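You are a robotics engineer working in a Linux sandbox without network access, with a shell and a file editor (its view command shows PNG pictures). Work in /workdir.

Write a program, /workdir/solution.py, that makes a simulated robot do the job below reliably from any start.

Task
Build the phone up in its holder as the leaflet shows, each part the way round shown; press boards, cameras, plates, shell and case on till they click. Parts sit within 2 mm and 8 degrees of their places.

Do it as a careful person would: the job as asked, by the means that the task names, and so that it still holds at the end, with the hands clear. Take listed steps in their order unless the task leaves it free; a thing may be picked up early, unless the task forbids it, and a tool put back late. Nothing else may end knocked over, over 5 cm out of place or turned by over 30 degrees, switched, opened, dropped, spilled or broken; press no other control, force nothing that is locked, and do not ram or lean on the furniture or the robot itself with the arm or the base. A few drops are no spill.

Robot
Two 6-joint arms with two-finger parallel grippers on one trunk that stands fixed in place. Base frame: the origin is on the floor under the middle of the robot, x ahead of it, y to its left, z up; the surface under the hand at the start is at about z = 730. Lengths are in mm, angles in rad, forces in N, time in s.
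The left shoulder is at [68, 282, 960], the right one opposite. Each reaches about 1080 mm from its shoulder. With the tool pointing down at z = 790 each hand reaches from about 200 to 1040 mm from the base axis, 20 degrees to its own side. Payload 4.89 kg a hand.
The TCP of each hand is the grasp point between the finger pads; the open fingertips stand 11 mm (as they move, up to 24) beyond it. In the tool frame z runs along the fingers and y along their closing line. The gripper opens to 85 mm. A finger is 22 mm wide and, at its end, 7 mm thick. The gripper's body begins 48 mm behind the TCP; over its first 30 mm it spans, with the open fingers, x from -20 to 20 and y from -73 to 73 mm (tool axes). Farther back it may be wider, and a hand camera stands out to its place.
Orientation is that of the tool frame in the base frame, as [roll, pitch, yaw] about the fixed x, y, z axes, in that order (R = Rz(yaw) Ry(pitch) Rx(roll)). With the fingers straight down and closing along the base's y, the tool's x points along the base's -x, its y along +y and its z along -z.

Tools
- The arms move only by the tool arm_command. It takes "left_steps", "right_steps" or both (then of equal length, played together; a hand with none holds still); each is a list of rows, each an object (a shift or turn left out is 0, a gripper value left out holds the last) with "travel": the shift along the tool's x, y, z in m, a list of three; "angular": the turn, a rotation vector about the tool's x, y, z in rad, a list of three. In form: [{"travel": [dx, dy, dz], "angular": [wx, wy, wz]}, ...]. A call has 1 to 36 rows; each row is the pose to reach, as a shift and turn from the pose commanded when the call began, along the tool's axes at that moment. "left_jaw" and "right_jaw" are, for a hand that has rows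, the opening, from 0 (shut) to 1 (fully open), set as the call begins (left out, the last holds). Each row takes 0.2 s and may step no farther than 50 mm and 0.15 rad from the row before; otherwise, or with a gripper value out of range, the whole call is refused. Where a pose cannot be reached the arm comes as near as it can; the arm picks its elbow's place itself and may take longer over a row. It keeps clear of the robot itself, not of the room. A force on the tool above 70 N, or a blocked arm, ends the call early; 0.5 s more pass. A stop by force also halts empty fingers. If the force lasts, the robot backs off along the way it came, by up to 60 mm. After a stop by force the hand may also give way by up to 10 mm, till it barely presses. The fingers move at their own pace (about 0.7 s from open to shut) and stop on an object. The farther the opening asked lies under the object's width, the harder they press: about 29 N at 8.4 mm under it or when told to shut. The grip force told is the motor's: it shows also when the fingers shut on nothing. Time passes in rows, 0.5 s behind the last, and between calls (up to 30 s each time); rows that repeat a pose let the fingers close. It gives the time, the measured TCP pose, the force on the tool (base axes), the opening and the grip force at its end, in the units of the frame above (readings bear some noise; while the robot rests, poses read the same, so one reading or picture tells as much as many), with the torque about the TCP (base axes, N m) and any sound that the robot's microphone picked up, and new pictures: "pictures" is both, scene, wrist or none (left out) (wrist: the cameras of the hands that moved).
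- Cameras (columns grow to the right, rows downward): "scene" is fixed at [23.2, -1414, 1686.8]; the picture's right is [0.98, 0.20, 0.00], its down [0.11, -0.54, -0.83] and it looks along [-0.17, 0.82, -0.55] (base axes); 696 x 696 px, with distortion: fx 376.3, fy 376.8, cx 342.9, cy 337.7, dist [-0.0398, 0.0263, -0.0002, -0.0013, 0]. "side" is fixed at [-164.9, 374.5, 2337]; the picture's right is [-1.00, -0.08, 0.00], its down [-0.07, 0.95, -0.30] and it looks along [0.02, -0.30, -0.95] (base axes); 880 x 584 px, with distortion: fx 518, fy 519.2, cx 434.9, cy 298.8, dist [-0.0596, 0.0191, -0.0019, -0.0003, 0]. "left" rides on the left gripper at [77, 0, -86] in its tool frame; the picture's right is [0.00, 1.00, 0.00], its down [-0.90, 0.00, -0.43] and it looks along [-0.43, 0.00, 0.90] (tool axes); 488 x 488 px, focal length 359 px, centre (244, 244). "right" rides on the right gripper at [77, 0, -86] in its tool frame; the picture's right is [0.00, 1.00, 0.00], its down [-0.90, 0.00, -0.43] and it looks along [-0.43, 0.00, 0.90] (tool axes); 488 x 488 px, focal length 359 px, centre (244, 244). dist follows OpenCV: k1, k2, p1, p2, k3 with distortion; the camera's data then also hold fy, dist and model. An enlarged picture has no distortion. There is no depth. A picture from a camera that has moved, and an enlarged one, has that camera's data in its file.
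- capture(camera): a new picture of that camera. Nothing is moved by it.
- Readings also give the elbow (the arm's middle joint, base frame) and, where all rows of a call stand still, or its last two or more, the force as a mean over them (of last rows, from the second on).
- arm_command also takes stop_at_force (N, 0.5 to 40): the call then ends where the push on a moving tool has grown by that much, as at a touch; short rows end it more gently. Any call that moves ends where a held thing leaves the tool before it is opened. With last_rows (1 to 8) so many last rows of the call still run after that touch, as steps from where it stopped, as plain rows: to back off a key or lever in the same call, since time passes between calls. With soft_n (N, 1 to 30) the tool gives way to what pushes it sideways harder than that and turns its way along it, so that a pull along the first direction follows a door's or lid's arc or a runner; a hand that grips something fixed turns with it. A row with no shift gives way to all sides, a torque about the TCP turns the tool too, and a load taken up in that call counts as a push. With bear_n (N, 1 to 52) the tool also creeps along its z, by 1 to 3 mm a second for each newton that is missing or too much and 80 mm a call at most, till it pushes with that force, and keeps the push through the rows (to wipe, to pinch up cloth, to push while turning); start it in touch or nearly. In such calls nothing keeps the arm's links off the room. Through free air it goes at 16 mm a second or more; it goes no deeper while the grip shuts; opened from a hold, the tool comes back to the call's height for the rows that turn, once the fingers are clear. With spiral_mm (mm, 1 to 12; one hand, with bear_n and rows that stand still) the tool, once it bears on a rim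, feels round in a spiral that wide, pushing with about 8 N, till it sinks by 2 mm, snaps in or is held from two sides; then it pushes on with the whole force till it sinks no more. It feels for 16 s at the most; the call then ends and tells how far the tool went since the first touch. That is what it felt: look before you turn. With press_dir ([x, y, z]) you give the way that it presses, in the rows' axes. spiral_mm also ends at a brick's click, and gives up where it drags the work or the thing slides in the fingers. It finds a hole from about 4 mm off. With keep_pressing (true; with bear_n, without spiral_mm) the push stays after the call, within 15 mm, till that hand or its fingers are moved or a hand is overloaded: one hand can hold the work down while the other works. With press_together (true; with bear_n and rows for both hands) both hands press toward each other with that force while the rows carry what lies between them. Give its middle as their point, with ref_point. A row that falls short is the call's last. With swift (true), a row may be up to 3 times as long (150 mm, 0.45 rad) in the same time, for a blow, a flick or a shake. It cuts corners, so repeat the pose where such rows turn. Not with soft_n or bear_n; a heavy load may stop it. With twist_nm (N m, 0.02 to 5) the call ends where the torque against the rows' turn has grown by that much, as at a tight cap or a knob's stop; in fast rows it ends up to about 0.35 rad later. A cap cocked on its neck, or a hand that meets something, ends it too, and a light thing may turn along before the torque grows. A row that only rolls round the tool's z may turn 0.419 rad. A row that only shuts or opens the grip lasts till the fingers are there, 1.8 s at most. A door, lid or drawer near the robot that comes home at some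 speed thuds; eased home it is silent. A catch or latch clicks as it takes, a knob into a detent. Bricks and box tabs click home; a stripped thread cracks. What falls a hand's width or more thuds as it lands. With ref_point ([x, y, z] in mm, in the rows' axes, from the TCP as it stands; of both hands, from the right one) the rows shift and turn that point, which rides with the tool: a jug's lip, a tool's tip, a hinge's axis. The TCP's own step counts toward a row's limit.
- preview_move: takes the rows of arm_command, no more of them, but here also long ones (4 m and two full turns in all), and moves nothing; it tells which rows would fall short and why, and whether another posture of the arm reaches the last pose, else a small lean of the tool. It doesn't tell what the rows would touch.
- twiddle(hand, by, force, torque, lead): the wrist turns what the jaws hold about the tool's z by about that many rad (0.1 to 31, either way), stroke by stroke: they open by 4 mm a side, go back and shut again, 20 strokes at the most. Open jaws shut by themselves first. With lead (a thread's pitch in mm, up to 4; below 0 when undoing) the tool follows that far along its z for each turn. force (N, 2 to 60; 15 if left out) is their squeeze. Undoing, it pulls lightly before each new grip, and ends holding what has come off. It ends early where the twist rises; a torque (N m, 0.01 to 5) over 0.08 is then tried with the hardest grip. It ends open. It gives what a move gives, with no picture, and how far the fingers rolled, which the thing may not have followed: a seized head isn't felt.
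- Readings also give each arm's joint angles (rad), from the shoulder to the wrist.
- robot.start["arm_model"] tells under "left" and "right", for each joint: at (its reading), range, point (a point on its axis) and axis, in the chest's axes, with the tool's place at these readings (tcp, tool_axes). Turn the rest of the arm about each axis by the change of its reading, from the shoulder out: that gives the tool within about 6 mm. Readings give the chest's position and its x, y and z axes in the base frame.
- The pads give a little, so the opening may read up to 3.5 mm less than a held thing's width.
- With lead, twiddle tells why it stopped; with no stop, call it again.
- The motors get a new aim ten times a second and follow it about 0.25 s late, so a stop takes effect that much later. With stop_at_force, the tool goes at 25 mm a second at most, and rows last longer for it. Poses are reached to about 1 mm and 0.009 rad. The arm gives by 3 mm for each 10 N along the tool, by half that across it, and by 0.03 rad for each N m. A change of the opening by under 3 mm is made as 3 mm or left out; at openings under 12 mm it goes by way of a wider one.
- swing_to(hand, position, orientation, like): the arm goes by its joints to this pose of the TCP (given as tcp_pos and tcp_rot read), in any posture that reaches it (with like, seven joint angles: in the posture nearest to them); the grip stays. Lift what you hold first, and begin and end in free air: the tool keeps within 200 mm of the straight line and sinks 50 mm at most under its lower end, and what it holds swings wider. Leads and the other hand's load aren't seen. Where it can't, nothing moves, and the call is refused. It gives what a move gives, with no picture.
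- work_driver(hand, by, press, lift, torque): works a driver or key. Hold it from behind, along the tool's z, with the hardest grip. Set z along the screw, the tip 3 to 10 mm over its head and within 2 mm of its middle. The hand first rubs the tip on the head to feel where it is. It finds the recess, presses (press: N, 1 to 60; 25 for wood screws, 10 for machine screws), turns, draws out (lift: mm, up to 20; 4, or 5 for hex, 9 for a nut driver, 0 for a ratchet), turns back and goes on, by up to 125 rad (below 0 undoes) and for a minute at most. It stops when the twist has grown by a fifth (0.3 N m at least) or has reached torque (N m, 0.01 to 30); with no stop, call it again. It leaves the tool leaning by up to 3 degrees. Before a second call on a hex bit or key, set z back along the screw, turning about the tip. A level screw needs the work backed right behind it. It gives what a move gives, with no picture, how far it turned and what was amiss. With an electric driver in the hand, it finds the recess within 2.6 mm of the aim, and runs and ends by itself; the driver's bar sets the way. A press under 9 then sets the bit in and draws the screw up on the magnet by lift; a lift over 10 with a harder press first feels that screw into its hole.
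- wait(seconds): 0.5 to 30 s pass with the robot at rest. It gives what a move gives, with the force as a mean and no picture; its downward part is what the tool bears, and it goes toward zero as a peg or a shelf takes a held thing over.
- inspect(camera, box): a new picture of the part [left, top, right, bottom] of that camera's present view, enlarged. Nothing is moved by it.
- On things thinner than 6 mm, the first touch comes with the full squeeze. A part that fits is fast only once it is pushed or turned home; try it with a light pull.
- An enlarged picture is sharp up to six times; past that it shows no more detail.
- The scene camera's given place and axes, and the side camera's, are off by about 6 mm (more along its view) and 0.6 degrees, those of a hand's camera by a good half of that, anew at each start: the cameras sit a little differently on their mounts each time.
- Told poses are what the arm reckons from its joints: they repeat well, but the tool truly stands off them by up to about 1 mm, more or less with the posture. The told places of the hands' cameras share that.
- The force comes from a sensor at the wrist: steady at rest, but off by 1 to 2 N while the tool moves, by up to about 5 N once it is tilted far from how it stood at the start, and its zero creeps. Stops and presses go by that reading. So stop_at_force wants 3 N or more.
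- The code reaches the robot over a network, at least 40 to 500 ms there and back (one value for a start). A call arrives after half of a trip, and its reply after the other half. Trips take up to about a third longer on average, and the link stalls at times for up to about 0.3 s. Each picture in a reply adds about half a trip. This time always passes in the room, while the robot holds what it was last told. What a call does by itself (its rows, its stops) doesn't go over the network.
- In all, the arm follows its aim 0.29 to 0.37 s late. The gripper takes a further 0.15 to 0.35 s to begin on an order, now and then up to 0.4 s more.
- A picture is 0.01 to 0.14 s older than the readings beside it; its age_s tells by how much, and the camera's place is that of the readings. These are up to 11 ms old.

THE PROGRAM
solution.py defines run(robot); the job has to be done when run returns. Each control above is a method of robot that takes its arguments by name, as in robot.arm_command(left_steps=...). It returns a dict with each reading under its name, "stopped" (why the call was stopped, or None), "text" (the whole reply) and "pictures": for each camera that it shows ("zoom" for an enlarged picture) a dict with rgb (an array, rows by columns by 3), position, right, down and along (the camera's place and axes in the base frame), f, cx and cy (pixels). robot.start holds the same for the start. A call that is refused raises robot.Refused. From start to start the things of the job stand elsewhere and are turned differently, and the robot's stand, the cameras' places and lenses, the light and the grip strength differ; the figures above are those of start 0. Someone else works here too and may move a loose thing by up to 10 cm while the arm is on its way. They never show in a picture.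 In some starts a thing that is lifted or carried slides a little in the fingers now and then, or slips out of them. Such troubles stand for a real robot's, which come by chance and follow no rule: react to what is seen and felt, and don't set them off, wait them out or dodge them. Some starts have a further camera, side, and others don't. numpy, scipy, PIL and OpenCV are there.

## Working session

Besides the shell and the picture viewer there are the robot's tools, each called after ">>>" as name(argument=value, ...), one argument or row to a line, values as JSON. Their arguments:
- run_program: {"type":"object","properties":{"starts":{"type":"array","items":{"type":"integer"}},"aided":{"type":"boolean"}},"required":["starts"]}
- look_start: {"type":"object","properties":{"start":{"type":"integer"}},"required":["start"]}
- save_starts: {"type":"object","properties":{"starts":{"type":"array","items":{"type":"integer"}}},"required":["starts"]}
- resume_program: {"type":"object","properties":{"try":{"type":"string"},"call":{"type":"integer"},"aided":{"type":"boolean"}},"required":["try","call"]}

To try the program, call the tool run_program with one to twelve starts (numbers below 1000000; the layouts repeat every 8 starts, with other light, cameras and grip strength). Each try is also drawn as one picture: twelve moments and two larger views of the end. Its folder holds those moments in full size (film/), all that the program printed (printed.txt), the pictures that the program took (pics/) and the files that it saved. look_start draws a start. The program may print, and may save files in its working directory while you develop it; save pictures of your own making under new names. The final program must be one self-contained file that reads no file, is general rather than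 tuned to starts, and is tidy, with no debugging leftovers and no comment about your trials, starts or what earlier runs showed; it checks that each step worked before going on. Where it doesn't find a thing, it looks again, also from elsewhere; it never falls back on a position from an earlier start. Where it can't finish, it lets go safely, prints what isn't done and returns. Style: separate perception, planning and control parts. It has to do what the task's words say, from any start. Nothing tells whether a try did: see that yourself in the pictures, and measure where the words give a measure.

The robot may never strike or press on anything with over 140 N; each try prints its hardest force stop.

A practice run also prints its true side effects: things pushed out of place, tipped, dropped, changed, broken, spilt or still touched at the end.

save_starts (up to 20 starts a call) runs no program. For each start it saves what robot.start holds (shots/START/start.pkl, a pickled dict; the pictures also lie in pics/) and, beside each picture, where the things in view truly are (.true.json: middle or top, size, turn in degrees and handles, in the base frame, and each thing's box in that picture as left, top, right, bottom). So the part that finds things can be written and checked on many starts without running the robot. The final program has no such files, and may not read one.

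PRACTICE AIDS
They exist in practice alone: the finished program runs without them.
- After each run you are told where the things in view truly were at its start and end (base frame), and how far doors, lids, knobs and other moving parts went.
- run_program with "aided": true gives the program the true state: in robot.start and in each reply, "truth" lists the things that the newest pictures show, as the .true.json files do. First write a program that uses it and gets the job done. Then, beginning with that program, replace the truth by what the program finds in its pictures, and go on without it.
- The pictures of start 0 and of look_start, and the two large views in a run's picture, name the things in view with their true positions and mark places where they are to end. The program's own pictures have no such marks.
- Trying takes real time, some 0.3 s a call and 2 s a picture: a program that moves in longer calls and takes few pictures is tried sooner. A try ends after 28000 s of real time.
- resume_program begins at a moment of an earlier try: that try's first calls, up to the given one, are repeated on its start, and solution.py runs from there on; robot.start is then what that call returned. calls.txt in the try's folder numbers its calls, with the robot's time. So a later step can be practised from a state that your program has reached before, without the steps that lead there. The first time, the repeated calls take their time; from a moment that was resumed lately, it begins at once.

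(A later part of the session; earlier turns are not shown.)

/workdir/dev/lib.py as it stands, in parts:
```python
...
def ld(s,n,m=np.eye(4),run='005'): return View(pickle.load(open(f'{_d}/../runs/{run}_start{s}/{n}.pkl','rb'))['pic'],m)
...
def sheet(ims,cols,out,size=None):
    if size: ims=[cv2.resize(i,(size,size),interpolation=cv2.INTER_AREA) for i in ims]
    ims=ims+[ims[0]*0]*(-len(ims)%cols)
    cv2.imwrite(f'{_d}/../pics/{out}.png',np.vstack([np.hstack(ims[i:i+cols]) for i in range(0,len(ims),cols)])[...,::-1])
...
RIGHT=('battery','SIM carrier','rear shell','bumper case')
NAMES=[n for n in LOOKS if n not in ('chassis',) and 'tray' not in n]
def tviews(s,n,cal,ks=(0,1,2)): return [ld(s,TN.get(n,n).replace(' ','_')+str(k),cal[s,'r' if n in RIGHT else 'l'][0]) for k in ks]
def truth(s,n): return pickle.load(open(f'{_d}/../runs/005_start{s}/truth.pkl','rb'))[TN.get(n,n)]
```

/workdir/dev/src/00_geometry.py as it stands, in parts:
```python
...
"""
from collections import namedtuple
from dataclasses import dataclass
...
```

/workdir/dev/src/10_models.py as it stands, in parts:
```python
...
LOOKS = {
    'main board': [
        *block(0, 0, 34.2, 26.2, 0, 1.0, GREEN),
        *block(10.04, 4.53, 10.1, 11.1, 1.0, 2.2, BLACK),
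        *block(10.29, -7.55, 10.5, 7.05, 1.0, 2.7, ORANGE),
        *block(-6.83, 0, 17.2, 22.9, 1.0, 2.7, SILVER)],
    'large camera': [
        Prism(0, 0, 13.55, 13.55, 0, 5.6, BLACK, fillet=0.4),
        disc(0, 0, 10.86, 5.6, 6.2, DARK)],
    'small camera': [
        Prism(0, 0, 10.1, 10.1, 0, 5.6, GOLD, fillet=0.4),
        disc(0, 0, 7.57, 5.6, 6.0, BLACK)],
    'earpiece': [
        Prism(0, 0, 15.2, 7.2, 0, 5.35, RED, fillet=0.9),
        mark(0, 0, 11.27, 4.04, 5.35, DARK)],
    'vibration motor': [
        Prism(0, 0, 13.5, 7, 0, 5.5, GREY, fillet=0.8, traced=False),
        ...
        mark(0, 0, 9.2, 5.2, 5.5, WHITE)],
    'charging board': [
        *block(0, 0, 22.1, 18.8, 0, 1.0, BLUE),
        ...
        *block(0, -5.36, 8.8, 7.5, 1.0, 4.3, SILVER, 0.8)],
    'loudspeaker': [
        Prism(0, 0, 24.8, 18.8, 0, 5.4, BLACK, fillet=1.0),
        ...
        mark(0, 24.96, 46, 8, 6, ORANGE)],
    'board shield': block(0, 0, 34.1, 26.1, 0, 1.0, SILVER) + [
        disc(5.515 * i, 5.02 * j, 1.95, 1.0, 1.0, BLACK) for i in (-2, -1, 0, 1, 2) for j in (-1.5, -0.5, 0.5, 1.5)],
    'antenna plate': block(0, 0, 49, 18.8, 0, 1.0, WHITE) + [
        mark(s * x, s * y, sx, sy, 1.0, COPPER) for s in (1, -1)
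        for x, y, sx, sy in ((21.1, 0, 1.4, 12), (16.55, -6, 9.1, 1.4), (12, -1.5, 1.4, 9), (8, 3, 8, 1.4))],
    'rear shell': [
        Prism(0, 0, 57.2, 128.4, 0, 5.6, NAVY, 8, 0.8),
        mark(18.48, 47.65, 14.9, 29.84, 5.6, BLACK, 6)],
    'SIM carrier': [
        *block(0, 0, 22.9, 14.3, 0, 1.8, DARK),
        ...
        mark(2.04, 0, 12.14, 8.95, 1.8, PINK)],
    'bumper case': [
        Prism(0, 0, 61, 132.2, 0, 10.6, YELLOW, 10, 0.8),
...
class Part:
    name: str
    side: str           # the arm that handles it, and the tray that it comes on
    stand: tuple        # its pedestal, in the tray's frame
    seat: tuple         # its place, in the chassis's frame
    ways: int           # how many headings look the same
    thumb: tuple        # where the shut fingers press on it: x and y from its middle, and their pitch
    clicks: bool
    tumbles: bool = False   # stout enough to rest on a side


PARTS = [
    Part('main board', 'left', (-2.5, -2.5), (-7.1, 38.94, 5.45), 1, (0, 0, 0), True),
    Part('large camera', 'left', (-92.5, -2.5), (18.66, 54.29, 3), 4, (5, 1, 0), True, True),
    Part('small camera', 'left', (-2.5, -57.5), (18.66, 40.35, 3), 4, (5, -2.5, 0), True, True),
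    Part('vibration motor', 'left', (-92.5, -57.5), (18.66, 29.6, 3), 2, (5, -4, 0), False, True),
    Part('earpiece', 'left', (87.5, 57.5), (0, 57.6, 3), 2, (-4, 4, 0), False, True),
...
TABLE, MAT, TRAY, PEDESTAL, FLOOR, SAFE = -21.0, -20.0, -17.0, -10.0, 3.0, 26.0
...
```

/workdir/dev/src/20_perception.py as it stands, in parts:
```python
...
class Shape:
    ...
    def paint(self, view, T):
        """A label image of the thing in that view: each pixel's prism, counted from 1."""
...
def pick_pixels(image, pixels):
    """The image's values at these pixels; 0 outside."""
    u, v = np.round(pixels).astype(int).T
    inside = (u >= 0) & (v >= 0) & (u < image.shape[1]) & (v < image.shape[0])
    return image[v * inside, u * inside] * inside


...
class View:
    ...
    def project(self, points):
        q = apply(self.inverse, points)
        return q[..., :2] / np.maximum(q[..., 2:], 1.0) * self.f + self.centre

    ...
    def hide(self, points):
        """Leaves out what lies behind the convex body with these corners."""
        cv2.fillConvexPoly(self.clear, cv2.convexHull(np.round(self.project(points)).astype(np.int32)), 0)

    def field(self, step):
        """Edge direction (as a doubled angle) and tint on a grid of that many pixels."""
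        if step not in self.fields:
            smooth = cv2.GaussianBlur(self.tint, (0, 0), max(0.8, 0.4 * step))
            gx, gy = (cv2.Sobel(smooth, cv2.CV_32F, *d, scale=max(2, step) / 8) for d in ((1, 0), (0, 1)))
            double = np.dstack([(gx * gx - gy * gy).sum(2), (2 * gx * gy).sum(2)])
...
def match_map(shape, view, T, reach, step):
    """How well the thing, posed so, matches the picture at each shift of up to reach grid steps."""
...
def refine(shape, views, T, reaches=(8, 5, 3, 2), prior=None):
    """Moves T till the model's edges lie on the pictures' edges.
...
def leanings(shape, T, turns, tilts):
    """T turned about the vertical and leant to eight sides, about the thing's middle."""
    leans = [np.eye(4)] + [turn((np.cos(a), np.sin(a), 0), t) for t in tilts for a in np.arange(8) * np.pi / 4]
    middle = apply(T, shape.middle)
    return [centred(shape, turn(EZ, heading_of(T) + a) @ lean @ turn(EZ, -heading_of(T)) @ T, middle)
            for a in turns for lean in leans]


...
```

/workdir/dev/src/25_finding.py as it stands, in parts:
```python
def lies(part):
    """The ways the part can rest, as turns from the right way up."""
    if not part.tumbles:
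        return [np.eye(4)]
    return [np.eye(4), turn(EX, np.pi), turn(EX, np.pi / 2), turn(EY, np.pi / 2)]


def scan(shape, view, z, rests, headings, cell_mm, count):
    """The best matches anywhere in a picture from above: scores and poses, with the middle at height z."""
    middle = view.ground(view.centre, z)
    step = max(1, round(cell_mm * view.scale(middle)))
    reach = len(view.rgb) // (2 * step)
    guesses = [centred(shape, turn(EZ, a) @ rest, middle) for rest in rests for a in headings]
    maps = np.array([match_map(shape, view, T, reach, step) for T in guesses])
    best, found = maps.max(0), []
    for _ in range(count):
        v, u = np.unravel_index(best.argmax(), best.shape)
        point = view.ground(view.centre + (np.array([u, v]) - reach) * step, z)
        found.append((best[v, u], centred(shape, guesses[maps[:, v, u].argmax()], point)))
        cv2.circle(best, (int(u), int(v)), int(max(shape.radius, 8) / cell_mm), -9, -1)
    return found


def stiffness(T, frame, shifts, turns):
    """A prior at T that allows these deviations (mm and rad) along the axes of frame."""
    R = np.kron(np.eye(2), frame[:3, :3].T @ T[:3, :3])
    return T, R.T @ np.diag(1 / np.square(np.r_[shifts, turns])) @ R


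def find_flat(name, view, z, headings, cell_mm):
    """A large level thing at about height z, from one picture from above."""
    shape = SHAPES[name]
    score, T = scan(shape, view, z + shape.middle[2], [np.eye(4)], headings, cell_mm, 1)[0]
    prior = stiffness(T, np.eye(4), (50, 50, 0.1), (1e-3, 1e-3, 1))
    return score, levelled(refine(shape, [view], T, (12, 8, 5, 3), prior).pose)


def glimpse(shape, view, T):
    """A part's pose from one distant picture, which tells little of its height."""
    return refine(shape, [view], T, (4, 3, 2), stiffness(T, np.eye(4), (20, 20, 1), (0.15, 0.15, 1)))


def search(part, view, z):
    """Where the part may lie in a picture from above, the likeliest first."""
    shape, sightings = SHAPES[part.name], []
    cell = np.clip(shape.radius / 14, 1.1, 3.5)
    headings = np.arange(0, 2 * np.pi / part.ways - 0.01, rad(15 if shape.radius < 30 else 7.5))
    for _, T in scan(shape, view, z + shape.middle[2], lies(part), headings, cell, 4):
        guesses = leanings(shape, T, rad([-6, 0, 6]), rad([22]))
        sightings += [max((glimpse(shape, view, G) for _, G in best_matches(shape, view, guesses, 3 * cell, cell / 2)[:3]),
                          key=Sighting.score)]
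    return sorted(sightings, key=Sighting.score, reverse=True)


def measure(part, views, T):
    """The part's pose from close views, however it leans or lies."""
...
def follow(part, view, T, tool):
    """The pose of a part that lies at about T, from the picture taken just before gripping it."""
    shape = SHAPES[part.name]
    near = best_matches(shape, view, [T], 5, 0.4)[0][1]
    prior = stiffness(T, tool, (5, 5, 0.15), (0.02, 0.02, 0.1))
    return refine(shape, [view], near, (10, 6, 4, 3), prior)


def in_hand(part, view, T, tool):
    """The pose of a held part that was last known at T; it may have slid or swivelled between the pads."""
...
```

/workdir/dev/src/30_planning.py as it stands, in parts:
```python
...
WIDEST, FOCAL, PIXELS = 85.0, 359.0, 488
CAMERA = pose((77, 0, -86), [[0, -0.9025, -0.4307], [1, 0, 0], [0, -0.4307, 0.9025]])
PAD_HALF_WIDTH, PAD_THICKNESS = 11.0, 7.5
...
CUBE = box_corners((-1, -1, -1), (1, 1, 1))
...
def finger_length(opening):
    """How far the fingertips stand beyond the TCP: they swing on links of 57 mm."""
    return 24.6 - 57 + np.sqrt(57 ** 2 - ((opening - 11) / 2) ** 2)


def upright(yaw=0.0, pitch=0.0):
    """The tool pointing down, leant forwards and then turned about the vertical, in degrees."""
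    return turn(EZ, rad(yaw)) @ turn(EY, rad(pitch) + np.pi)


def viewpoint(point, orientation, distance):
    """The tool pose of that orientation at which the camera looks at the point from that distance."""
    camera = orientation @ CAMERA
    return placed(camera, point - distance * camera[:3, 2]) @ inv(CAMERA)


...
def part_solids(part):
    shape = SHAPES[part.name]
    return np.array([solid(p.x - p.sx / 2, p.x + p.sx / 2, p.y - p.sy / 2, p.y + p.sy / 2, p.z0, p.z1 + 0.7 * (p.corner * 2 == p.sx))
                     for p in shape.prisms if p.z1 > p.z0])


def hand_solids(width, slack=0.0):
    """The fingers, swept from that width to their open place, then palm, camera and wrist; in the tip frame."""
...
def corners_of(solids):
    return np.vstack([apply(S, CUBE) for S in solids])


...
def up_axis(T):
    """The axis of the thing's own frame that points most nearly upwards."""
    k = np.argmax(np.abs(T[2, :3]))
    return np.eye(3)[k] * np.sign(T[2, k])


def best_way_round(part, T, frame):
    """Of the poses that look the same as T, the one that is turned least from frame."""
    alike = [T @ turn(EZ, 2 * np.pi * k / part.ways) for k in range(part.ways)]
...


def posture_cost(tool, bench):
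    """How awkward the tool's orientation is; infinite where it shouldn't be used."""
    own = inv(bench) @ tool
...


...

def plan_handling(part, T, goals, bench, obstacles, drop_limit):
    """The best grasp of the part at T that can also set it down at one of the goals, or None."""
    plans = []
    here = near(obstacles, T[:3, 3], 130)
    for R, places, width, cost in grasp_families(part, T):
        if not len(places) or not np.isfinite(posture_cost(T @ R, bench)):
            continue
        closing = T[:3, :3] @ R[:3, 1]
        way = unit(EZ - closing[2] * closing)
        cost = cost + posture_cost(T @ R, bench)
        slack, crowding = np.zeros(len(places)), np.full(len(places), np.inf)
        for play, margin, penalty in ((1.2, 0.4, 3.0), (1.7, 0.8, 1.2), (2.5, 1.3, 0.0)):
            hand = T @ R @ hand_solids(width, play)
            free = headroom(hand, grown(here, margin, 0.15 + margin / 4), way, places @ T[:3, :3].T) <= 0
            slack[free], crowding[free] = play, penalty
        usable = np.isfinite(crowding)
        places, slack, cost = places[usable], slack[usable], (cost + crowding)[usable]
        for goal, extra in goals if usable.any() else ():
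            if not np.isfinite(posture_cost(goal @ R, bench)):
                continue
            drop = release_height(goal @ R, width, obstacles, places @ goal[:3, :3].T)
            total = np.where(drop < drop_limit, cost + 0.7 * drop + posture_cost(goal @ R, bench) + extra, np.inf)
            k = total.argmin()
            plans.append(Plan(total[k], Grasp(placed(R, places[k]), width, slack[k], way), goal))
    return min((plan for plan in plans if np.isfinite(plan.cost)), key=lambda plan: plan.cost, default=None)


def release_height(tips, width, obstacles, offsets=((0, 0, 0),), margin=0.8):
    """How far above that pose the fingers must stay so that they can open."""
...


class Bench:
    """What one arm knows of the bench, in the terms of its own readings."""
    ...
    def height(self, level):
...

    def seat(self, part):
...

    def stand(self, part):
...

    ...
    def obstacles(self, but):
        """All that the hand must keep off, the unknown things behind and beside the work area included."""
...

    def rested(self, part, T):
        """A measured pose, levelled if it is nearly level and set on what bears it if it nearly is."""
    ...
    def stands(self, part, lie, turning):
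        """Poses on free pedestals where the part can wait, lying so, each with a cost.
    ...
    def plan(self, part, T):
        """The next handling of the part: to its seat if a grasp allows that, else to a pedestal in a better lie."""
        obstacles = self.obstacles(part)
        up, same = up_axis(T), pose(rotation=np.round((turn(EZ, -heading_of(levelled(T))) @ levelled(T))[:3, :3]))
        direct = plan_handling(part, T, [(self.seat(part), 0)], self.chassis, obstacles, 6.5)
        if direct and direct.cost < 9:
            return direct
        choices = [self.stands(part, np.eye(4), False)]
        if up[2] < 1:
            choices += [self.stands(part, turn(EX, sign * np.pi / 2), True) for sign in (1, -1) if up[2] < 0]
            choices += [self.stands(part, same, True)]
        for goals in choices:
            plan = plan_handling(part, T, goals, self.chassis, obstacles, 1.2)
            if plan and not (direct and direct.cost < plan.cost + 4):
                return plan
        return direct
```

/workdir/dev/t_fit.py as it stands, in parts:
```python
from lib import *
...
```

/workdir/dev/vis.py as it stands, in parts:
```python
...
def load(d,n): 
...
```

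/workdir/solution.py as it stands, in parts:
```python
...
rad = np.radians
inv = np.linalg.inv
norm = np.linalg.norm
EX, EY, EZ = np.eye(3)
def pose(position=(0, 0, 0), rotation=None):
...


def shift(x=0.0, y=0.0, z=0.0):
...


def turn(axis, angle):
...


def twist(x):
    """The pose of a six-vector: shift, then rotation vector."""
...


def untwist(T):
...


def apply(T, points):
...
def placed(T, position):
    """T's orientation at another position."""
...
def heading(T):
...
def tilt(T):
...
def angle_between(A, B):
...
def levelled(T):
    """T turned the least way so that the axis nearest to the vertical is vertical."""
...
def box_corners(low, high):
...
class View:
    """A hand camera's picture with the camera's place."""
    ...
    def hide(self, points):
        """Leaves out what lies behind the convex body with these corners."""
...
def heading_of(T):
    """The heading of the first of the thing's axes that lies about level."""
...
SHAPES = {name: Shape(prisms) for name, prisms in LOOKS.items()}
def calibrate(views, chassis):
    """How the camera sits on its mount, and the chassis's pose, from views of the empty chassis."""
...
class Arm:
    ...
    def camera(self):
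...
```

```bash
cd /workdir/dev; python - <<'E'
s=open('lib.py').read()
s=s.replace("NAMES=[n for n in LOOKS if n not in ('chassis',) and 'tray' not in n]","NAMES=[n for n in LOOKS if 'chassis' not in n and 'tray' not in n]\nPN={p.name:p for p in PARTS}")
open('lib.py','w').write(s)
s=open('src/30_planning.py').read()
a=s.index("        obstacles = self.obstacles(part)\n        up, same")
s=s[:a]+'''        obstacles, seat = self.obstacles(part), [(self.seat(part), 0)]
        direct = plan_handling(part, T, seat, self.chassis, obstacles, part.guide)
        ideal = plan_handling(part, self.stand(part), seat, self.chassis, obstacles, part.guide)
        if direct and (not ideal or direct.cost < ideal.cost + 1.2):
            return direct
        up, same = up_axis(T), pose(rotation=np.round((turn(EZ, -heading_of(levelled(T))) @ levelled(T))[:3, :3]))
        choices = [self.stands(part, np.eye(4), False)]
        if up[2] < 1:
            choices += [self.stands(part, turn(EX, np.pi / 2), True)] if up[2] < 0 else []
            choices += [self.stands(part, same, True)]
        for goals in choices:
            plan = plan_handling(part, T, goals, self.chassis, obstacles, 0)
            if plan and plan.cost < 12 and not (direct and direct.cost < ideal.cost + 0.4 * plan.cost):
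                return plan
        return direct


'''
s=s.replace("def plan_handling(part, T, goals, bench, obstacles, drop_limit):\n    \"\"\"The best grasp of the part at T that can also set it down at one of the goals, or None.\"\"\"","def plan_handling(part, T, goals, bench, obstacles, guide):\n    \"\"\"The best grasp of the part at T that can also set it down at one of the goals, or None.\n\n    Up to the height guide above a goal, its walls lead a part that is let go.\n    \"\"\"")
s=s.replace("total = np.where(drop < drop_limit, cost + 0.7 * drop + posture_cost(goal @ R, bench) + extra, np.inf)","total = cost + 0.5 * drop + 1.5 * np.maximum(drop - guide, 0) + posture_cost(goal @ R, bench) + extra\n            total[drop > guide + (3 if guide else 0.6)] = np.inf")
open('src/30_planning.py','w').write(s)
s=open('src/10_models.py').read()
s=s.replace("    ways: int           # how many","    guide: float        # how far the walls around that place rise above it\n    ways: int           # how many")
import re
G={'main board':4.2,'large camera':3.0,'small camera':3.0,'vibration motor':3.0,'earpiece':3.0,'charging board':4.4,'loudspeaker':3.0,'battery':3.0,'board shield':1.8,'antenna plate':1.6,'rear shell':1.0,'SIM carrier':1.0,'bumper case':1.0}
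for n,g in G.items():
    s,c=re.subn(r"(Part\('%s', '\w+', \([^)]*\), \([^)]*\)), "%n,r"\1, %.1f, "%g,s); assert c==1
open('src/10_models.py','w').write(s)
E
cat > src/40_control.py <<'E'
# ======================================================================================
# Control
# ======================================================================================

class Trouble(Exception):
    """A step did not go as planned."""


def glide(start, end, step, angle=0.13):
    """Poses on the straight way from start to end, the end included."""
    x = untwist(inv(start) @ end)
    count = int(max(1, np.ceil(norm(x[:3]) / step - 1e-6), np.ceil(norm(x[3:]) / angle)))
    return [start @ twist(x * k / count) for k in range(1, count + 1)]


def nearest_on_path(poses, T):
    """The pose on the path through these poses that lies nearest to T."""
    dense = poses[:1] + [P for A, B in zip(poses, poses[1:]) for P in glide(A, B, 0.1, 0.002)]
    return min(dense, key=lambda P: norm(P[:3, 3] - T[:3, 3]) + 20 * angle_between(P, T))


class Arm:
    """One arm with its gripper and camera."""

    def __init__(self, robot, side):
        self.robot, self.side = robot, side
        self.mount = np.eye(4)      # how the camera sits, as against its told place
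        self.stretch = 0.0          # how much longer the fingers are, as that camera sees it
        self.load = np.zeros((0, 3))    # corners of what the hand holds, in the tool's frame
        self.clicks = 0
        self.read(robot.start)
        self.aim = self.tcp

    def read(self, reply):
        rotation = Rotation.from_euler('xyz', reply[self.side + '_tcp_rot']).as_matrix()
        self.tcp = pose(reply[self.side + '_tcp_pos'], rotation)
        self.force = np.array(reply[self.side + '_contact_force'], float)
        self.opening = float(reply[self.side + '_opening'])
        self.stopped = reply['stopped']
        self.clicks += sum(line.startswith('sound') and 'click' in line for line in reply['text'].splitlines())

    def tips(self, opening):
        """The tip frame in the tool's frame."""
        return shift(z=finger_length(opening) + self.stretch)

    def play(self, poses, jaw=None, **options):
        """Runs through the poses; tells whether that went without a stop."""
        for first in range(0, len(poses), 36):
            batch = poses[first:first + 36]
            rows = [untwist(inv(self.aim) @ T) for T in batch]
            options[self.side + '_steps'] = [dict(travel=(x[:3] / 1000).tolist(), angular=x[3:].tolist()) for x in rows]
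            if jaw is not None:
                options[self.side + '_jaw'] = float(np.clip(jaw / WIDEST, 0, 1))
            self.read(self.robot.arm_command(**options))
            if self.stopped:
                on_path = "row's line" in self.stopped
                self.aim = nearest_on_path([self.aim] + batch, self.tcp) if on_path else self.tcp
                return False
            self.aim = batch[-1]
        return True

    def go(self, *targets, step=40.0, rest=1, **options):
        poses = [self.aim]
        for target in targets:
            poses += glide(poses[-1], target, step)
        return self.play(poses[1:] + poses[-1:] * rest, **options)

    def set_jaw(self, opening):
        self.go(self.aim, jaw=opening, rest=4)

    def above(self, T, height):
        """T, raised if need be so that fingers and load are above that height."""
        ends = apply(self.tips(11), box_corners((-PAD_HALF_WIDTH, -12 - self.opening / 2, 0), (PAD_HALF_WIDTH, 12 + self.opening / 2, 0)))
        return shift(z=max(0.0, height - apply(T, np.vstack([ends, self.load]))[:, 2].min())) @ T

    def travel(self, target, height, jaw=None):
        """Goes up to that height, across and down to the target."""
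        step, angle = (20, 0.09) if len(self.load) else (45, 0.14)
        poses = [self.aim]
        start, end = self.above(self.aim, height), self.above(target, height)
        if start[2, 3] > self.aim[2, 3] + 0.5:
            poses += glide(self.aim, start, step / 2) + [start]
            if jaw is not None:
                self.play(poses[1:])
                poses = [self.aim]
        poses += [self.above(T, height) for T in glide(start, end, step, angle)]
        if end[2, 3] > target[2, 3] + 0.5:
            poses += [end] + glide(end, target, step / 3)
        if not self.play(poses[1:] + [target] * 2, jaw) or norm(self.tcp[:3, 3] - target[:3, 3]) > 4:
            raise Trouble(f'the {self.side} arm did not get where it was sent ({self.stopped})')

    def trim(self, way=EZ):
        """Takes a step down in free air and corrects the aim by what the tool then reads sideways.

        The arm ignores changes of under a millimetre, so the correction comes with the next step.
        """
        self.go(shift(*(-2.2 * way)) @ self.aim, rest=2)
        miss = self.tcp[:3, 3] - self.aim[:3, 3]
        turned = twist(np.r_[0, 0, 0, 0.8 * untwist(inv(self.aim) @ self.tcp)[3:]])
        self.aim = shift(*(0.6 * (miss - (miss @ way) * way))) @ self.aim @ turned

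    def lower(self, target, way=EZ, force=4):
        """Goes down along way to the target, or till it touches; gives the distance left."""
        last = shift(*(2.2 * way)) @ target
        if (self.aim[:3, 3] - last[:3, 3]) @ way < 1 or self.go(last, step=2.2, rest=0, stop_at_force=force):
            self.go(target, step=3.3, rest=2)
        return (self.tcp[:3, 3] - target[:3, 3]) @ way

    def feel(self, target, force=3):
        """Creeps towards the target till it touches; tells whether it did."""
        return not self.go(target, step=1.0, rest=1, stop_at_force=force)

    def lean(self, direction, force):
        """Pushes on what the tool touches till that force is borne."""
        self.go(shift(*(direction * force / 2)) @ self.aim, step=1.2, rest=2, stop_at_force=force)

    def look(self, point=None, radius=None):
        """A picture; enlarged to a ball of that radius about the point, if these are given."""
        if point is None:
            picture = self.robot.capture(camera=self.side)['pictures'][self.side]
        else:
            q = apply(inv(self.tcp @ CAMERA @ self.mount), point)
            half = int(np.clip(FOCAL * radius / q[2], 41, PIXELS // 2))
            u, v = np.clip(q[:2] / q[2] * FOCAL + PIXELS / 2, half, PIXELS - half).astype(int).tolist()
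            picture = self.robot.inspect(camera=self.side, box=[u - half, v - half, u + half, v + half])['pictures']['zoom']
        view = View(picture, self.mount)
        if self.opening > WIDEST - 3:
            for finger in (self.tcp @ self.tips(self.opening) @ hand_solids(self.opening - 2))[:4]:
                view.hide(apply(finger, CUBE))
        return view


E
cat > src/50_job.py <<'E'
# ======================================================================================
# The job
# ======================================================================================

TABLE_HEIGHT = 730.0
CLICK_FORCES = (12, 22, 32, 40)


class Worker:
    """One arm's share of the job."""

    def __init__(self, robot, side, fitted):
        self.arm, self.fitted = Arm(robot, side), fitted
        self.sign = 1 if side == 'left' else -1
        self.parts = [part for part in PARTS if part.side == side]
        self.home = placed(upright(), (470, 290 * self.sign, TABLE_HEIGHT + 250))
        self.bench = None

    # ---- Getting about and looking ----

    def travel(self, target, jaw=None):
        self.arm.travel(target, self.bench.height(SAFE) if self.bench else TABLE_HEIGHT + 100, jaw)

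    def park(self):
        self.travel(self.home, WIDEST)

    def view(self, point, yaw, pitch, distance, radius=None):
        """A picture of the point with the open hand turned and leant so, in degrees."""
        frame = pose(rotation=self.bench.chassis[:3, :3]) if self.bench else np.eye(4)
        self.travel(viewpoint(point, frame @ upright(yaw, pitch), distance), WIDEST)
        return self.arm.look(point, radius) if radius else self.arm.look()

    def close_views(self, part, T):
        shape = SHAPES[part.name]
        middle = apply(T, shape.middle)
        return [self.view(middle, 0, pitch, 200 + shape.radius / 2, shape.radius + 11) for pitch in (27, -10)]

    # ---- Learning the bench ----

    def get_bearings(self):
        """Finds the chassis and the tray, and by the empty chassis calibrates the camera and the fingers."""
        arm = self.arm
        for x, y in ((560, 0), (560, 200), (560, -200), (400, 0)):
            view = self.view(np.array([x, y, TABLE_HEIGHT]), 0, 25, 380)
            score, chassis = find_flat('chassis from afar', view, TABLE_HEIGHT - MAT, rad(np.arange(0, 360, 8)), 3)
            if score < 1:
                continue
            self.bench = Bench(arm.side, chassis, self.fitted)
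            middle = apply(chassis, (0, 0, FLOOR))
            views = [self.view(middle, yaw * self.sign, pitch, 200, 72) for yaw, pitch in ((0, 25), (0, -10), (60, 0), (-90, 0))]
            mount, chassis, quality = calibrate(views, chassis)
            if quality > 0.75:
                break
            self.bench = None
        else:
            raise Trouble('no empty chassis is to be seen')
        arm.mount, self.bench.chassis = mount, chassis
        floor = chassis @ shift(0, -10, FLOOR) @ upright() @ inv(arm.tips(0))
        self.travel(shift(z=8) @ floor, 0)
        if not arm.feel(shift(z=-6) @ floor):
            raise Trouble('the floor of the chassis is not where it was seen')
        arm.go(shift(z=-1.2) @ arm.aim)
        arm.stretch += arm.tcp[2, 3] - floor[2, 3]
        view = self.view(apply(chassis, (-40, 190 * self.sign, TRAY)), 0, 25, 420)
        score, self.bench.tray = find_flat('tray', view, self.bench.height(TRAY), heading(chassis) + rad(np.arange(-30, 31, 3)), 4)
        if score < 1:
            raise Trouble(f'the {arm.side} tray is not to be seen')

    def survey(self):
        """Looks over the tray and notes where its parts lie now."""
        bench = self.bench
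        view = self.view(bench.tray[:3, 3], 0, 25, 400, 142)
        waiting = sorted((part for part in self.parts if part not in self.fitted), key=lambda part: -SHAPES[part.name].radius)
        known, bench.loose = bench.loose, {}

        def note(part, sighting):
            if sighting.score() > 0.85:
                bench.loose[part] = sighting.pose
                view.hide(apply(sighting.pose, SHAPES[part.name].corners))

        for part in waiting:
            if part in known:
                note(part, glimpse(SHAPES[part.name], view, known[part]))
        for part in waiting:
            if part not in bench.loose:
                note(part, search(part, view, bench.height(TRAY + 4))[0])
        return view

    def examine(self, part, T):
        """The part's pose from close by, if it lies at about T."""
        for _ in range(2):
            sighting = measure(part, self.close_views(part, T), T)
            moved = norm(apply(sighting.pose, SHAPES[part.name].middle) - apply(T, SHAPES[part.name].middle))
            if sighting.score() < 0.8:
                return None
            T = sighting.pose
            if moved < 9:
                break
        return best_way_round(part, self.bench.rested(part, T), self.bench.chassis)

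    def locate(self, part):
        self.survey()
        if part in self.bench.loose:
            T = self.examine(part, self.bench.loose[part])
            if T is not None:
                self.bench.loose[part] = T
                return T
        raise Trouble(f'the {part.name} is not to be found')

    # ---- Handling a part ----

    def pick(self, part, T, grasp):
        """Grips the part and lifts it a little; gives its pose in the tool's frame."""
        arm, shape = self.arm, SHAPES[part.name]
        tool = grasp.tips @ inv(arm.tips(grasp.width))
        rise = shape.size.max() * np.sin(tilt(inv(levelled(T)) @ T)) / 2 + 14
        self.travel(shift(*(rise * grasp.way)) @ T @ tool, grasp.width + 2 * grasp.slack)
        arm.trim(grasp.way)
        sighting = follow(part, arm.look(apply(T, shape.middle), shape.radius + 5), T, arm.tcp)
        if sighting.score() < 0.7 or norm(sighting.pose[:3, 3] - T[:3, 3]) > 2.5:
            raise Trouble(f'the {part.name} no longer lies where it was')
        T = shift(*(sighting.pose[:2, 3] - T[:2, 3])) @ T
        if arm.lower(T @ tool, grasp.way) > 1.5:
            raise Trouble(f'the fingers met something beside the {part.name}')
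        arm.set_jaw(grasp.width - 6)
        if not -4 < arm.opening - grasp.width < 1.5:
            arm.set_jaw(grasp.width + 2 * grasp.slack)
            raise Trouble(f'the fingers did not close on the {part.name}')
        held = inv(arm.tcp) @ T
        held[1, 3] -= apply(held, part_solids(part)[0][:3, 3])[1]
        arm.load = apply(held, shape.corners)
        self.bench.loose.pop(part, None)
        arm.go(shift(z=6) @ arm.aim, step=2, rest=0)
        return held

    def check_hold(self, part, held, width):
        """The part's pose in the tool's frame as the camera sees it now."""
        arm, shape = self.arm, SHAPES[part.name]
        if arm.opening < width - 4:
            raise Trouble(f'the {part.name} slipped out of the fingers')
        T = arm.tcp @ held
        view = arm.look(apply(T, shape.middle), shape.radius + 5)
        sighting = in_hand(part, view, T, arm.tcp)
        if sighting.score() < 0.6:
            raise Trouble(f'the {part.name} is not seen in the fingers')
        held = inv(arm.tcp) @ sighting.pose
        arm.load = apply(held, shape.corners)
        return held

    def set_down(self, part, held, width, goal):
        """Carries the part to the goal and lets it go there."""
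        arm, bench = self.arm, self.bench
        self.travel(shift(z=bench.height(SAFE - 8) - goal[2, 3]) @ goal @ inv(held))
        held = self.check_hold(part, held, width)
        drop = release_height(goal @ inv(held) @ arm.tips(width), width, bench.obstacles(part), margin=0.4)[0]
        target = shift(z=drop) @ goal @ inv(held)
        arm.go(shift(z=max(bench.height(14.5) - goal[2, 3] - drop, 7) if goal[2, 3] > bench.height(0) else 7) @ target, step=5)
        arm.trim()
        left = arm.lower(target)
        print('  drop %.1f left %.1f' % (drop, left), arm.force, untwist(inv(goal) @ arm.tcp @ held)[:3])
        self.check_hold(part, held, width)
        self.let_go(width)

    def let_go(self, width):
        arm = self.arm
        arm.set_jaw(width + 3.6)
        arm.load = arm.load[:0]
        arm.go(shift(z=8) @ arm.aim, step=2.7, rest=0)

    def press(self, part):
        """Presses the part into its seat with the shut fingers; gives how far it then stands proud."""
        arm, shape = self.arm, SHAPES[part.name]
        x, y, pitch = part.thumb
        top = corners_of(self.bench.seat(part) @ part_solids(part))[:, 2].max()
        spot = placed(self.bench.chassis, apply(self.bench.seat(part), (x, y, 0)))
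        spot[2, 3] = top
        target = spot @ upright(0, pitch) @ shift(x=-PAD_HALF_WIDTH * np.sign(pitch)) @ inv(arm.tips(0))
        self.travel(shift(z=8) @ target, 0)
        arm.trim()
        arm.feel(shift(z=-3) @ target)
        heard = arm.clicks
        print('  touch', arm.tcp[2, 3] - target[2, 3], heard)
        for force in CLICK_FORCES if part.clicks else (6,):
            arm.lean(-EZ, force)
            print('  press', force, arm.tcp[2, 3] - target[2, 3], arm.force, arm.clicks - heard)
            if arm.clicks > heard:
                break
        proud = arm.tcp[2, 3] - target[2, 3]
        arm.go(shift(z=8) @ target, step=4)
        return proud

    def fit(self, part):
        """Brings the part to its seat and makes it fast."""
        for _ in range(8):
            T = self.locate(part)
            plan = self.bench.plan(part, T)
            if plan is None:
                raise Trouble(f'there is no way to grip the {part.name}')
            held = self.pick(part, T, plan.grasp)
            self.set_down(part, held, plan.grasp.width, plan.goal)
            if np.allclose(plan.goal, self.bench.seat(part)):
                T = self.examine(part, plan.goal)
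                self.press(part)
                T = self.examine(part, plan.goal)
                self.fitted.append(part)
                return
            self.bench.loose[part] = plan.goal


def assemble(workers, fitted):
    for side in ('right', 'left'):
        if workers[side].bench is None:
            workers[side].get_bearings()
            if side == 'right':
                workers[side].park()
    busy = workers['left']
    for part in PARTS[len(fitted):]:
        if workers[part.side] is not busy:
            busy.park()
            busy = workers[part.side]
        busy.fit(part)
    busy.park()


def run(robot):
    fitted = []
    workers = {side: Worker(robot, side, fitted) for side in ('left', 'right')}
    assemble(workers, fitted)
E
cat > hooks.py <<'E'
# ---------------- dev hooks ----------------
import pickle, base64, time, traceback, builtins
np.set_printoptions(precision=2, suppress=True, linewidth=170)
STATE = None
SKIP = ()
class Spy:
    def __init__(s, robot, n=0): s._r, s.n, s.start, s.Refused, s.truth, s.log = robot, n, robot.start, robot.Refused, {}, []
    def __getattr__(s, k):
        f = getattr(s._r, k)
        def g(**a):
            r = f(**a); s.n += 1
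            for t in r.get('truth') or []: s.truth[t['name']] = t
            for l in r.get('text', '').splitlines():
                if l.startswith('sound') or 'heard' in l: print('  #%d' % s.n, l[:150])
            if r.get('stopped') and 'changed by as much' not in r['stopped']: print('  #%d' % s.n, r['stopped'][:170])
            return r
        return g
SPY = None; WORKERS = None; REC = []
def rel(T, part):
    b = WORKERS[part.side].bench; x = untwist(inv(b.chassis) @ T); return '%s %s' % (x[:3].round(1), np.degrees(x[3:]).round(1))
def off(A, B):
    x = untwist(inv(A) @ B); return '%s %s' % (x[:3], np.degrees(x[3:]).round(1))
def wrap(owner, name, after):
    f = owner[name] if isinstance(owner, dict) else getattr(owner, name)
    def g(*a, **k):
        r = f(*a, **k); after(r, *a, **k); return r
    owner.__setitem__(name, g) if isinstance(owner, dict) else setattr(owner, name, g)
def _look(v, arm, *a): v.call = SPY.n
wrap(Arm, 'look', _look)
def rec(kind, part, views, T, r, tool=None):
    REC.append(dict(kind=kind, part=part.name, calls=[v.call for v in views], poses=[v.pose for v in views], clear=[np.packbits(v.clear) for v in views] if any(v.clear[8:-8,8:-8].min()==0 for v in views) else None, T=T, out=r.pose, tool=tool, score=(r.edges, r.colour), chassis=WORKERS[part.side].bench.chassis))
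def _m(r, part, views, T):
    rec('measure', part, views, T, r); b = WORKERS[part.side].bench
    print(' #%d measure %.2f/%.2f' % (SPY.n, r.edges, r.colour), 'seat ' + off(b.seat(part), best_way_round(part, r.pose, b.chassis)) if norm(r.pose[:2, 3] - b.seat(part)[:2, 3]) < 15 else rel(r.pose, part))
wrap(globals(), 'measure', _m)
def _f(kind):
    def g(r, part, view, T, tool): rec(kind, part, [view], T, r, tool); print(' #%d %s %.2f/%.2f' % (SPY.n, kind, r.edges, r.colour), off(T, r.pose), 'open %.1f' % WORKERS[part.side].arm.opening)
    return g
wrap(globals(), 'follow', _f('follow')); wrap(globals(), 'in_hand', _f('in_hand'))
def _p(p, b, part, T):
    if p is None: return print(' no plan')
    g = p.grasp; e = lambda M: '%.0f/%.0f' % (np.degrees(np.arctan2(-M[0, 1], M[1, 1])), np.degrees(np.arccos(min(1, -M[2, 2]))))
    print(' plan %.1f w %.1f slack %.1f at %s pick %s -> %s %s' % (p.cost, g.width, g.slack, g.tips[:3, 3].round(1), e(T @ g.tips), (inv(b.chassis) @ p.goal)[:3, 3].round(), e(p.goal @ g.tips)))
wrap(Bench, 'plan', _p)
def _b(r, w): print('bearings', w.arm.side, w.bench.chassis[:3, 3], 'stretch %.2f' % w.arm.stretch, 'tray', off(w.bench.chassis, w.bench.tray))
wrap(Worker, 'get_bearings', _b)
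def _s(r, w):
    miss = [p.name for p in w.parts if p not in w.fitted and p not in w.bench.loose]
    if miss: print(' #%d survey misses' % SPY.n, miss)
wrap(Worker, 'survey', _s)
def state():
    return dict(n=SPY.n, fitted=[p.name for p in WORKERS['left'].fitted], **{k: dict(mount=w.arm.mount, stretch=w.arm.stretch, aim=w.arm.aim, chassis=w.bench.chassis, tray=w.bench.tray, loose={p.name: T for p, T in w.bench.loose.items()}) for k, w in WORKERS.items() if w.bench})
STATES = {}
_fit = Worker.fit
def fit(w, part):
    STATES[SPY.n] = state(); print('== %s (call %d, cpu %.0f)' % (part.name, SPY.n, time.process_time()))
    if part.name in SKIP: return w.fitted.append(part)
    return _fit(w, part)
Worker.fit = fit
_assemble = assemble
def assemble(workers, fitted):
    global WORKERS
    WORKERS = workers
    if STATE:
        PN = {p.name: p for p in PARTS}; fitted += [PN[n] for n in STATE['fitted']]
        for k, w in workers.items():
            d = STATE[k]; w.arm.mount, w.arm.stretch, w.arm.aim = d['mount'], d['stretch'], d['aim']
            w.bench = Bench(k, d['chassis'], fitted); w.bench.tray = d['tray']; w.bench.loose = {PN[n]: T for n, T in d['loose'].items()}
    return (globals().get('experiment') or _assemble)(workers, fitted)
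_run = run
def run(robot):
    global SPY
    SPY = Spy(robot, STATE['n'] if STATE else 0)
    try: _run(SPY)
    except Exception: print(traceback.format_exc()[-900:])
    finally:
        if WORKERS and all(w.bench for w in WORKERS.values()): STATES[SPY.n] = state()
        pickle.dump(dict(rec=REC, states=STATES), open('dev.pkl', 'wb')); print('end call', SPY.n, 'cpu %.0f' % time.process_time()); print('.' * 1500)
E
cat > build.py <<'E'
"""build.py [hooks.py] [x.py ...] [@run:call]"""
import sys,glob,os,pickle,base64
d=os.path.dirname(os.path.abspath(__file__))
src=''.join(open(f).read() for f in sorted(glob.glob(d+'/src/[0-9]*.py')))
src=src.rstrip('\n')+'\n'
for f in sys.argv[1:]:
    if f.startswith('@'):
        r,c=f[1:].split(':'); st=pickle.load(open(f'{d}/../runs/{r}/dev.pkl','rb'))['states'][int(c)]
        src+='\nSTATE = pickle.loads(base64.b64decode(%r))\n'%base64.b64encode(pickle.dumps(st))
    elif '=' in f: src+='\n'+f+'\n'
    else: src+='\n\n'+open(f).read()
open(d+'/../solution.py','w').write(src)
E
cat > t_search.py <<'E'
from lib import *
cal=pickle.load(open('cal.pkl','rb')); fits=pickle.load(open('fits.pkl','rb'))
for s in range(8,16):
    line=[]; t0=time.time()
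    for h,side in (('l','left'),('r','right')):
        m,C=cal[s,h]
        sc,T=find_flat('chassis from afar',ld(s,h+'wide'),750,rad(np.arange(0,360,8)),3); line.append('chassis %.2f %s'%(sc,(T[:3,3]-C[:3,3]).round(1)))
        v=ld(s,h+'tray',m)
        for part in sorted((p for p in PARTS if p.side==side),key=lambda p:-SHAPES[p.name].radius):
            sh=SHAPES[part.name]; r=search(part,v,C[2,3]+TRAY+4)
            e=[norm((apply(x.pose,sh.middle)-apply(fits[s,part.name],sh.middle))[:2]) for x in r]
            wrong=max([x.score() for x,d in zip(r,e) if d>6] or [0])
            line.append('%s %.2f/%.2f%s'%(part.name[:4],r[0].score(),wrong,'' if e[0]<3 else ' OFF %.1f'%e[0]))
            v.hide(apply(r[0].pose,sh.corners))
    print(s,' '.join(line),'%.0fs'%(time.time()-t0))
E
python t_fit.py >/dev/null; python t_search.py
```

```text
8 chassis 1.72 [0.1 2.1 0.6] ante 1.32/0.69 main 1.20/0.78 boar 0.80/0.80 OFF 123.7 loud 0.11/0.11 OFF 139.2 char 0.17/0.17 OFF 222.6 larg 0.01/0.01 OFF 133.2 earp 0.01/0.01 OFF 245.8 vibr 0.01/0.01 OFF 92.7 smal 0.01/0.01 OFF 149.5 chassis 1.64 [-3.7 -1.3 -0.9] bump 1.36/0.72 rear 1.10/1.00 batt 1.00/0.56 OFF 6.0 SIM  0.45/0.45 OFF 250.0 4s
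9 chassis 1.60 [-0.3 -0.6  1. ] ante 1.38/0.80 main 1.28/0.74 boar 1.43/0.72 loud 1.31/1.30 char 1.35/1.01 larg 1.31/1.31 OFF 46.4 earp 1.21/0.60 vibr 1.04/1.04 OFF 150.7 smal 1.04/0.49 chassis 1.57 [-3.3 -0.4 -0.3] bump 1.34/0.69 rear 0.80/0.80 OFF 13.8 batt 0.90/0.54 SIM  0.54/0.54 OFF 237.0 6s
10 chassis 1.58 [-1.4  0.8  0.9] ante 1.34/0.79 main 1.24/0.77 boar 1.42/0.79 loud 1.22/0.86 char 1.35/0.73 larg 1.30/1.30 OFF 49.4 earp 1.20/0.67 vibr 1.03/0.87 smal 1.12/0.00 chassis 1.57 [-3.6  0.8 -0.4] bump 1.23/0.74 rear 1.08/0.68 batt 0.92/0.71 SIM  0.46/0.46 OFF 246.5 6s
11 chassis 1.57 [1.1 1.6 1.3] ante 1.32/0.83 main 1.12/0.70 boar 0.60/0.60 OFF 112.0 loud 0.61/0.61 OFF 164.7 char 0.17/0.17 OFF 193.0 larg 0.02/0.02 OFF 150.8 earp 0.02/0.02 OFF 286.4 vibr 0.02/0.02 OFF 87.5 smal 0.01/0.01 OFF 153.5 chassis 1.59 [-2.2  0.8 -0.3] bump 1.38/0.65 rear 0.91/0.43 batt 0.96/0.96 OFF 6.1 SIM  0.39/0.39 OFF 253.1 4s
12 chassis 1.65 [-2.3 -1.7  0.9] ante 1.32/0.71 main 1.15/0.71 boar 1.43/0.85 loud 0.73/0.73 OFF 195.6 char 0.64/0.64 OFF 80.6 larg 0.01/0.01 OFF 144.9 earp 0.02/0.02 OFF 260.8 vibr 0.02/0.02 OFF 85.2 smal 0.01/0.01 OFF 231.9 chassis 1.60 [-1.7 -4.3 -0.2] bump 1.33/0.65 rear 1.19/0.79 batt 0.92/0.92 OFF 8.7 SIM  0.59/0.59 OFF 241.0 4s
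13 chassis 1.70 [-4.6  3.7  1. ] ante 1.27/0.80 main 1.17/0.74 boar 1.37/0.81 loud 1.20/0.90 char 1.30/1.06 larg 1.17/1.17 OFF 174.3 earp 1.18/0.99 vibr 1.03/0.93 smal 1.07/0.66 chassis 1.64 [-1.8  1.6 -0.9] bump 1.31/0.68 rear 1.00/0.42 batt 0.89/0.44 OFF 5.8 SIM  0.40/0.40 OFF 246.3 6s
14 chassis 1.54 [-0.5 -1.7  1.3] ante 1.36/0.71 main 1.17/0.73 boar 1.43/0.85 loud 0.78/0.78 OFF 200.6 char 0.59/0.59 OFF 12.4 larg 0.04/0.04 OFF 138.7 earp 0.05/0.05 OFF 285.7 vibr 0.01/0.01 OFF 81.8 smal 0.04/0.04 OFF 150.5 chassis 1.63 [ 1.1 -3.2 -0.4] bump 1.36/0.64 rear 1.09/0.68 batt 0.90/0.54 OFF 3.4 SIM  0.47/0.47 OFF 255.9 4s
15 chassis 1.65 [-3.6 -1.9  0.7] ante 1.30/0.77 main 1.16/0.74 boar 1.40/0.87 loud 0.58/0.58 OFF 175.1 char 1.30/0.52 larg 0.05/0.05 OFF 146.0 earp 0.03/0.03 OFF 280.3 vibr 0.03/0.03 OFF 70.5 smal 0.04/0.04 OFF 154.6 chassis 1.68 [-0.2  0.3 -0.9] bump 1.40/0.69 rear 1.13/0.52 batt 0.92/0.92 OFF 86.6 SIM  0.42/0.42 OFF 257.8 4s
```

```bash
cd /workdir/dev; python - <<'E'
s=open('src/20_perception.py').read()
s=s.replace("""np.round(self.project(points)).astype(np.int32)), 0)
""","""np.round(self.project(points)).astype(np.int32)), 0)

    def unhidden(self):
        twin = copy.copy(self)
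        twin.clear = np.pad(np.ones_like(self.clear[4:-4, 4:-4]), 4)
        return twin
""")
open('src/20_perception.py','w').write(s)
s=open('src/00_geometry.py').read()
s=s.replace("from collections import","import copy\nfrom collections import")
open('src/00_geometry.py','w').write(s)
s=open('src/25_finding.py').read()
s=s.replace("""    maps = np.array([match_map(shape, view, T, reach, step) for T in guesses])
    best, found = maps.max(0), []
""","""    maps = np.array([match_map(shape, view.unhidden(), T, reach, step) for T in guesses])
    grid = np.stack(np.meshgrid(*[np.arange(-reach, reach + 1)] * 2), -1).reshape(-1, 2) * step + view.centre
    best, found = maps.max(0) * pick_pixels(view.clear, grid).reshape(maps.shape[1:]), []
""")
s=s.replace("""    return refine(shape, [view], T, (4, 3, 2), stiffness(T, np.eye(4), (20, 20, 1), (0.15, 0.15, 1)))
""","""    reaches = (4, 3, 2) if shape.radius < 30 else (9, 6, 4, 2)
    sighting = refine(shape, [view], T, reaches, stiffness(T, np.eye(4), (20, 20, 3), (0.15, 0.15, 1)))
    shown = view.clear[shape.paint(view, sighting.pose) > 0]
    return sighting._replace(edges=sighting.edges * shown.sum() / max(shown.size, 1))
""")
s=s.replace("""    for _, T in scan(shape, view, z + shape.middle[2], lies(part), headings, cell, 4):
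        guesses = leanings(shape, T, rad([-6, 0, 6]), rad([22]))""","""    for _, T in scan(shape, view, z + shape.middle[2], lies(part), headings, cell, 6):
        guesses = leanings(shape, T, rad([-5, 0, 5]), rad([24 if shape.radius < 30 else 8]))""")
open('src/25_finding.py','w').write(s)
E
python t_search.py
```

```text
8 chassis 1.72 [0.1 2.1 0.6] ante 1.33/0.70 main 1.18/0.76 boar 1.41/0.71 loud 1.23/0.81 char 1.24/0.76 larg 1.23/1.23 OFF 213.7 earp 1.15/1.04 vibr 1.11/0.94 smal 1.12/0.94 chassis 1.64 [-3.7 -1.3 -0.9] bump 1.37/0.79 rear 1.11/0.66 batt 1.42/0.57 SIM  1.35/0.61 9s
9 chassis 1.60 [-0.3 -0.6  1. ] ante 1.39/0.79 main 1.29/0.73 boar 1.43/0.71 loud 1.32/0.91 char 1.34/0.77 larg 1.26/1.26 OFF 49.4 earp 1.21/0.93 vibr 1.06/0.97 smal 1.17/0.91 chassis 1.57 [-3.3 -0.4 -0.3] bump 1.36/0.81 rear 1.03/0.60 batt 1.42/0.60 SIM  1.25/0.61 9s
10 chassis 1.58 [-1.4  0.8  0.9] ante 1.35/0.82 main 1.24/0.77 boar 1.42/0.73 loud 1.22/0.89 char 1.34/0.75 larg 1.30/1.30 OFF 49.9 earp 1.21/0.95 vibr 0.96/0.91 smal 1.12/0.96 chassis 1.57 [-3.6  0.8 -0.4] bump 1.26/0.84 rear 1.16/0.70 batt 1.39/0.64 SIM  1.28/0.62 9s
11 chassis 1.57 [1.1 1.6 1.3] ante 1.32/0.82 main 1.16/0.73 boar 1.32/0.68 loud 1.27/0.87 char 1.27/0.75 larg 1.32/1.32 OFF 214.0 earp 1.27/0.88 vibr 1.13/0.93 smal 1.24/0.94 chassis 1.59 [-2.2  0.8 -0.3] bump 1.40/0.82 rear 1.22/0.69 batt 1.40/0.56 SIM  1.31/0.73 9s
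12 chassis 1.65 [-2.3 -1.7  0.9] ante 1.32/0.71 main 1.13/0.77 boar 1.43/0.72 loud 1.27/0.82 char 1.32/0.76 larg 1.16/1.16 OFF 60.0 earp 1.16/0.90 vibr 1.04/0.93 smal 1.20/0.90 chassis 1.60 [-1.7 -4.3 -0.2] bump 1.37/0.78 rear 1.20/0.73 batt 1.42/0.64 SIM  1.21/0.62 9s
13 chassis 1.70 [-4.6  3.7  1. ] ante 1.31/0.81 main 1.16/0.77 boar 1.37/0.71 loud 1.18/0.86 char 1.30/0.72 larg 1.25/1.25 OFF 49.7 earp 1.17/1.02 vibr 1.00/1.00 OFF 171.2 smal 1.08/0.84 chassis 1.64 [-1.8  1.6 -0.9] bump 1.33/0.78 rear 1.17/0.63 batt 1.39/0.65 SIM  1.27/0.54 8s
14 chassis 1.54 [-0.5 -1.7  1.3] ante 1.36/0.71 main 1.22/0.73 boar 1.43/0.71 loud 1.30/0.86 char 1.35/0.74 larg 1.30/1.30 OFF 175.1 earp 1.44/0.77 vibr 1.14/0.92 smal 1.17/0.94 chassis 1.63 [ 1.1 -3.2 -0.4] bump 1.37/0.82 rear 1.12/0.64 batt 1.44/0.66 SIM  1.38/0.61 9s
15 chassis 1.65 [-3.6 -1.9  0.7] ante 1.32/0.80 main 1.17/0.73 boar 1.40/0.71 loud 1.21/0.87 char 1.30/0.78 larg 1.27/1.27 OFF 50.0 earp 1.19/0.86 vibr 1.17/0.94 smal 1.14/0.89 chassis 1.68 [-0.2  0.3 -0.9] bump 1.42/0.81 rear 1.13/0.69 batt 1.43/0.57 SIM  1.30/0.60 8s
```

```bash
cd /workdir/dev; cat > t_v.py <<'E'
from lib import *
cal=pickle.load(open('cal.pkl','rb')); fits=pickle.load(open('fits.pkl','rb'))
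ims=[]
for n,z in (('large camera',6.2),('small camera',6.0),('vibration motor',5.5)):
  for s,k in ((8,0),(9,1),(10,2),(12,0),(13,1),(14,-1)):
    v=tviews(s,n,cal,[k])[0] if k>=0 else ld(s,'ltray',cal[s,'l'][0]); T=fits[s,n]
    X,Y=np.meshgrid(np.arange(10,-10,-1/14),np.arange(10,-10,-1/14),indexing='ij')
    px=v.project(apply(T,np.dstack([X,Y,X*0+z]))).astype(np.float32); o=cv2.remap(v.rgb,px[...,0],px[...,1],cv2.INTER_CUBIC)
    for j in range(-9,10): cv2.line(o,(140+14*j,0),(140+14*j,10 if j%5==0 else 5),(255,0,0)); cv2.line(o,(0,140+14*j),(10 if j%5==0 else 5,140+14*j),(255,0,0))
    ims.append(o)
sheet(ims,6,'a')
E
python t_v.py
```

```text
(no output)
```

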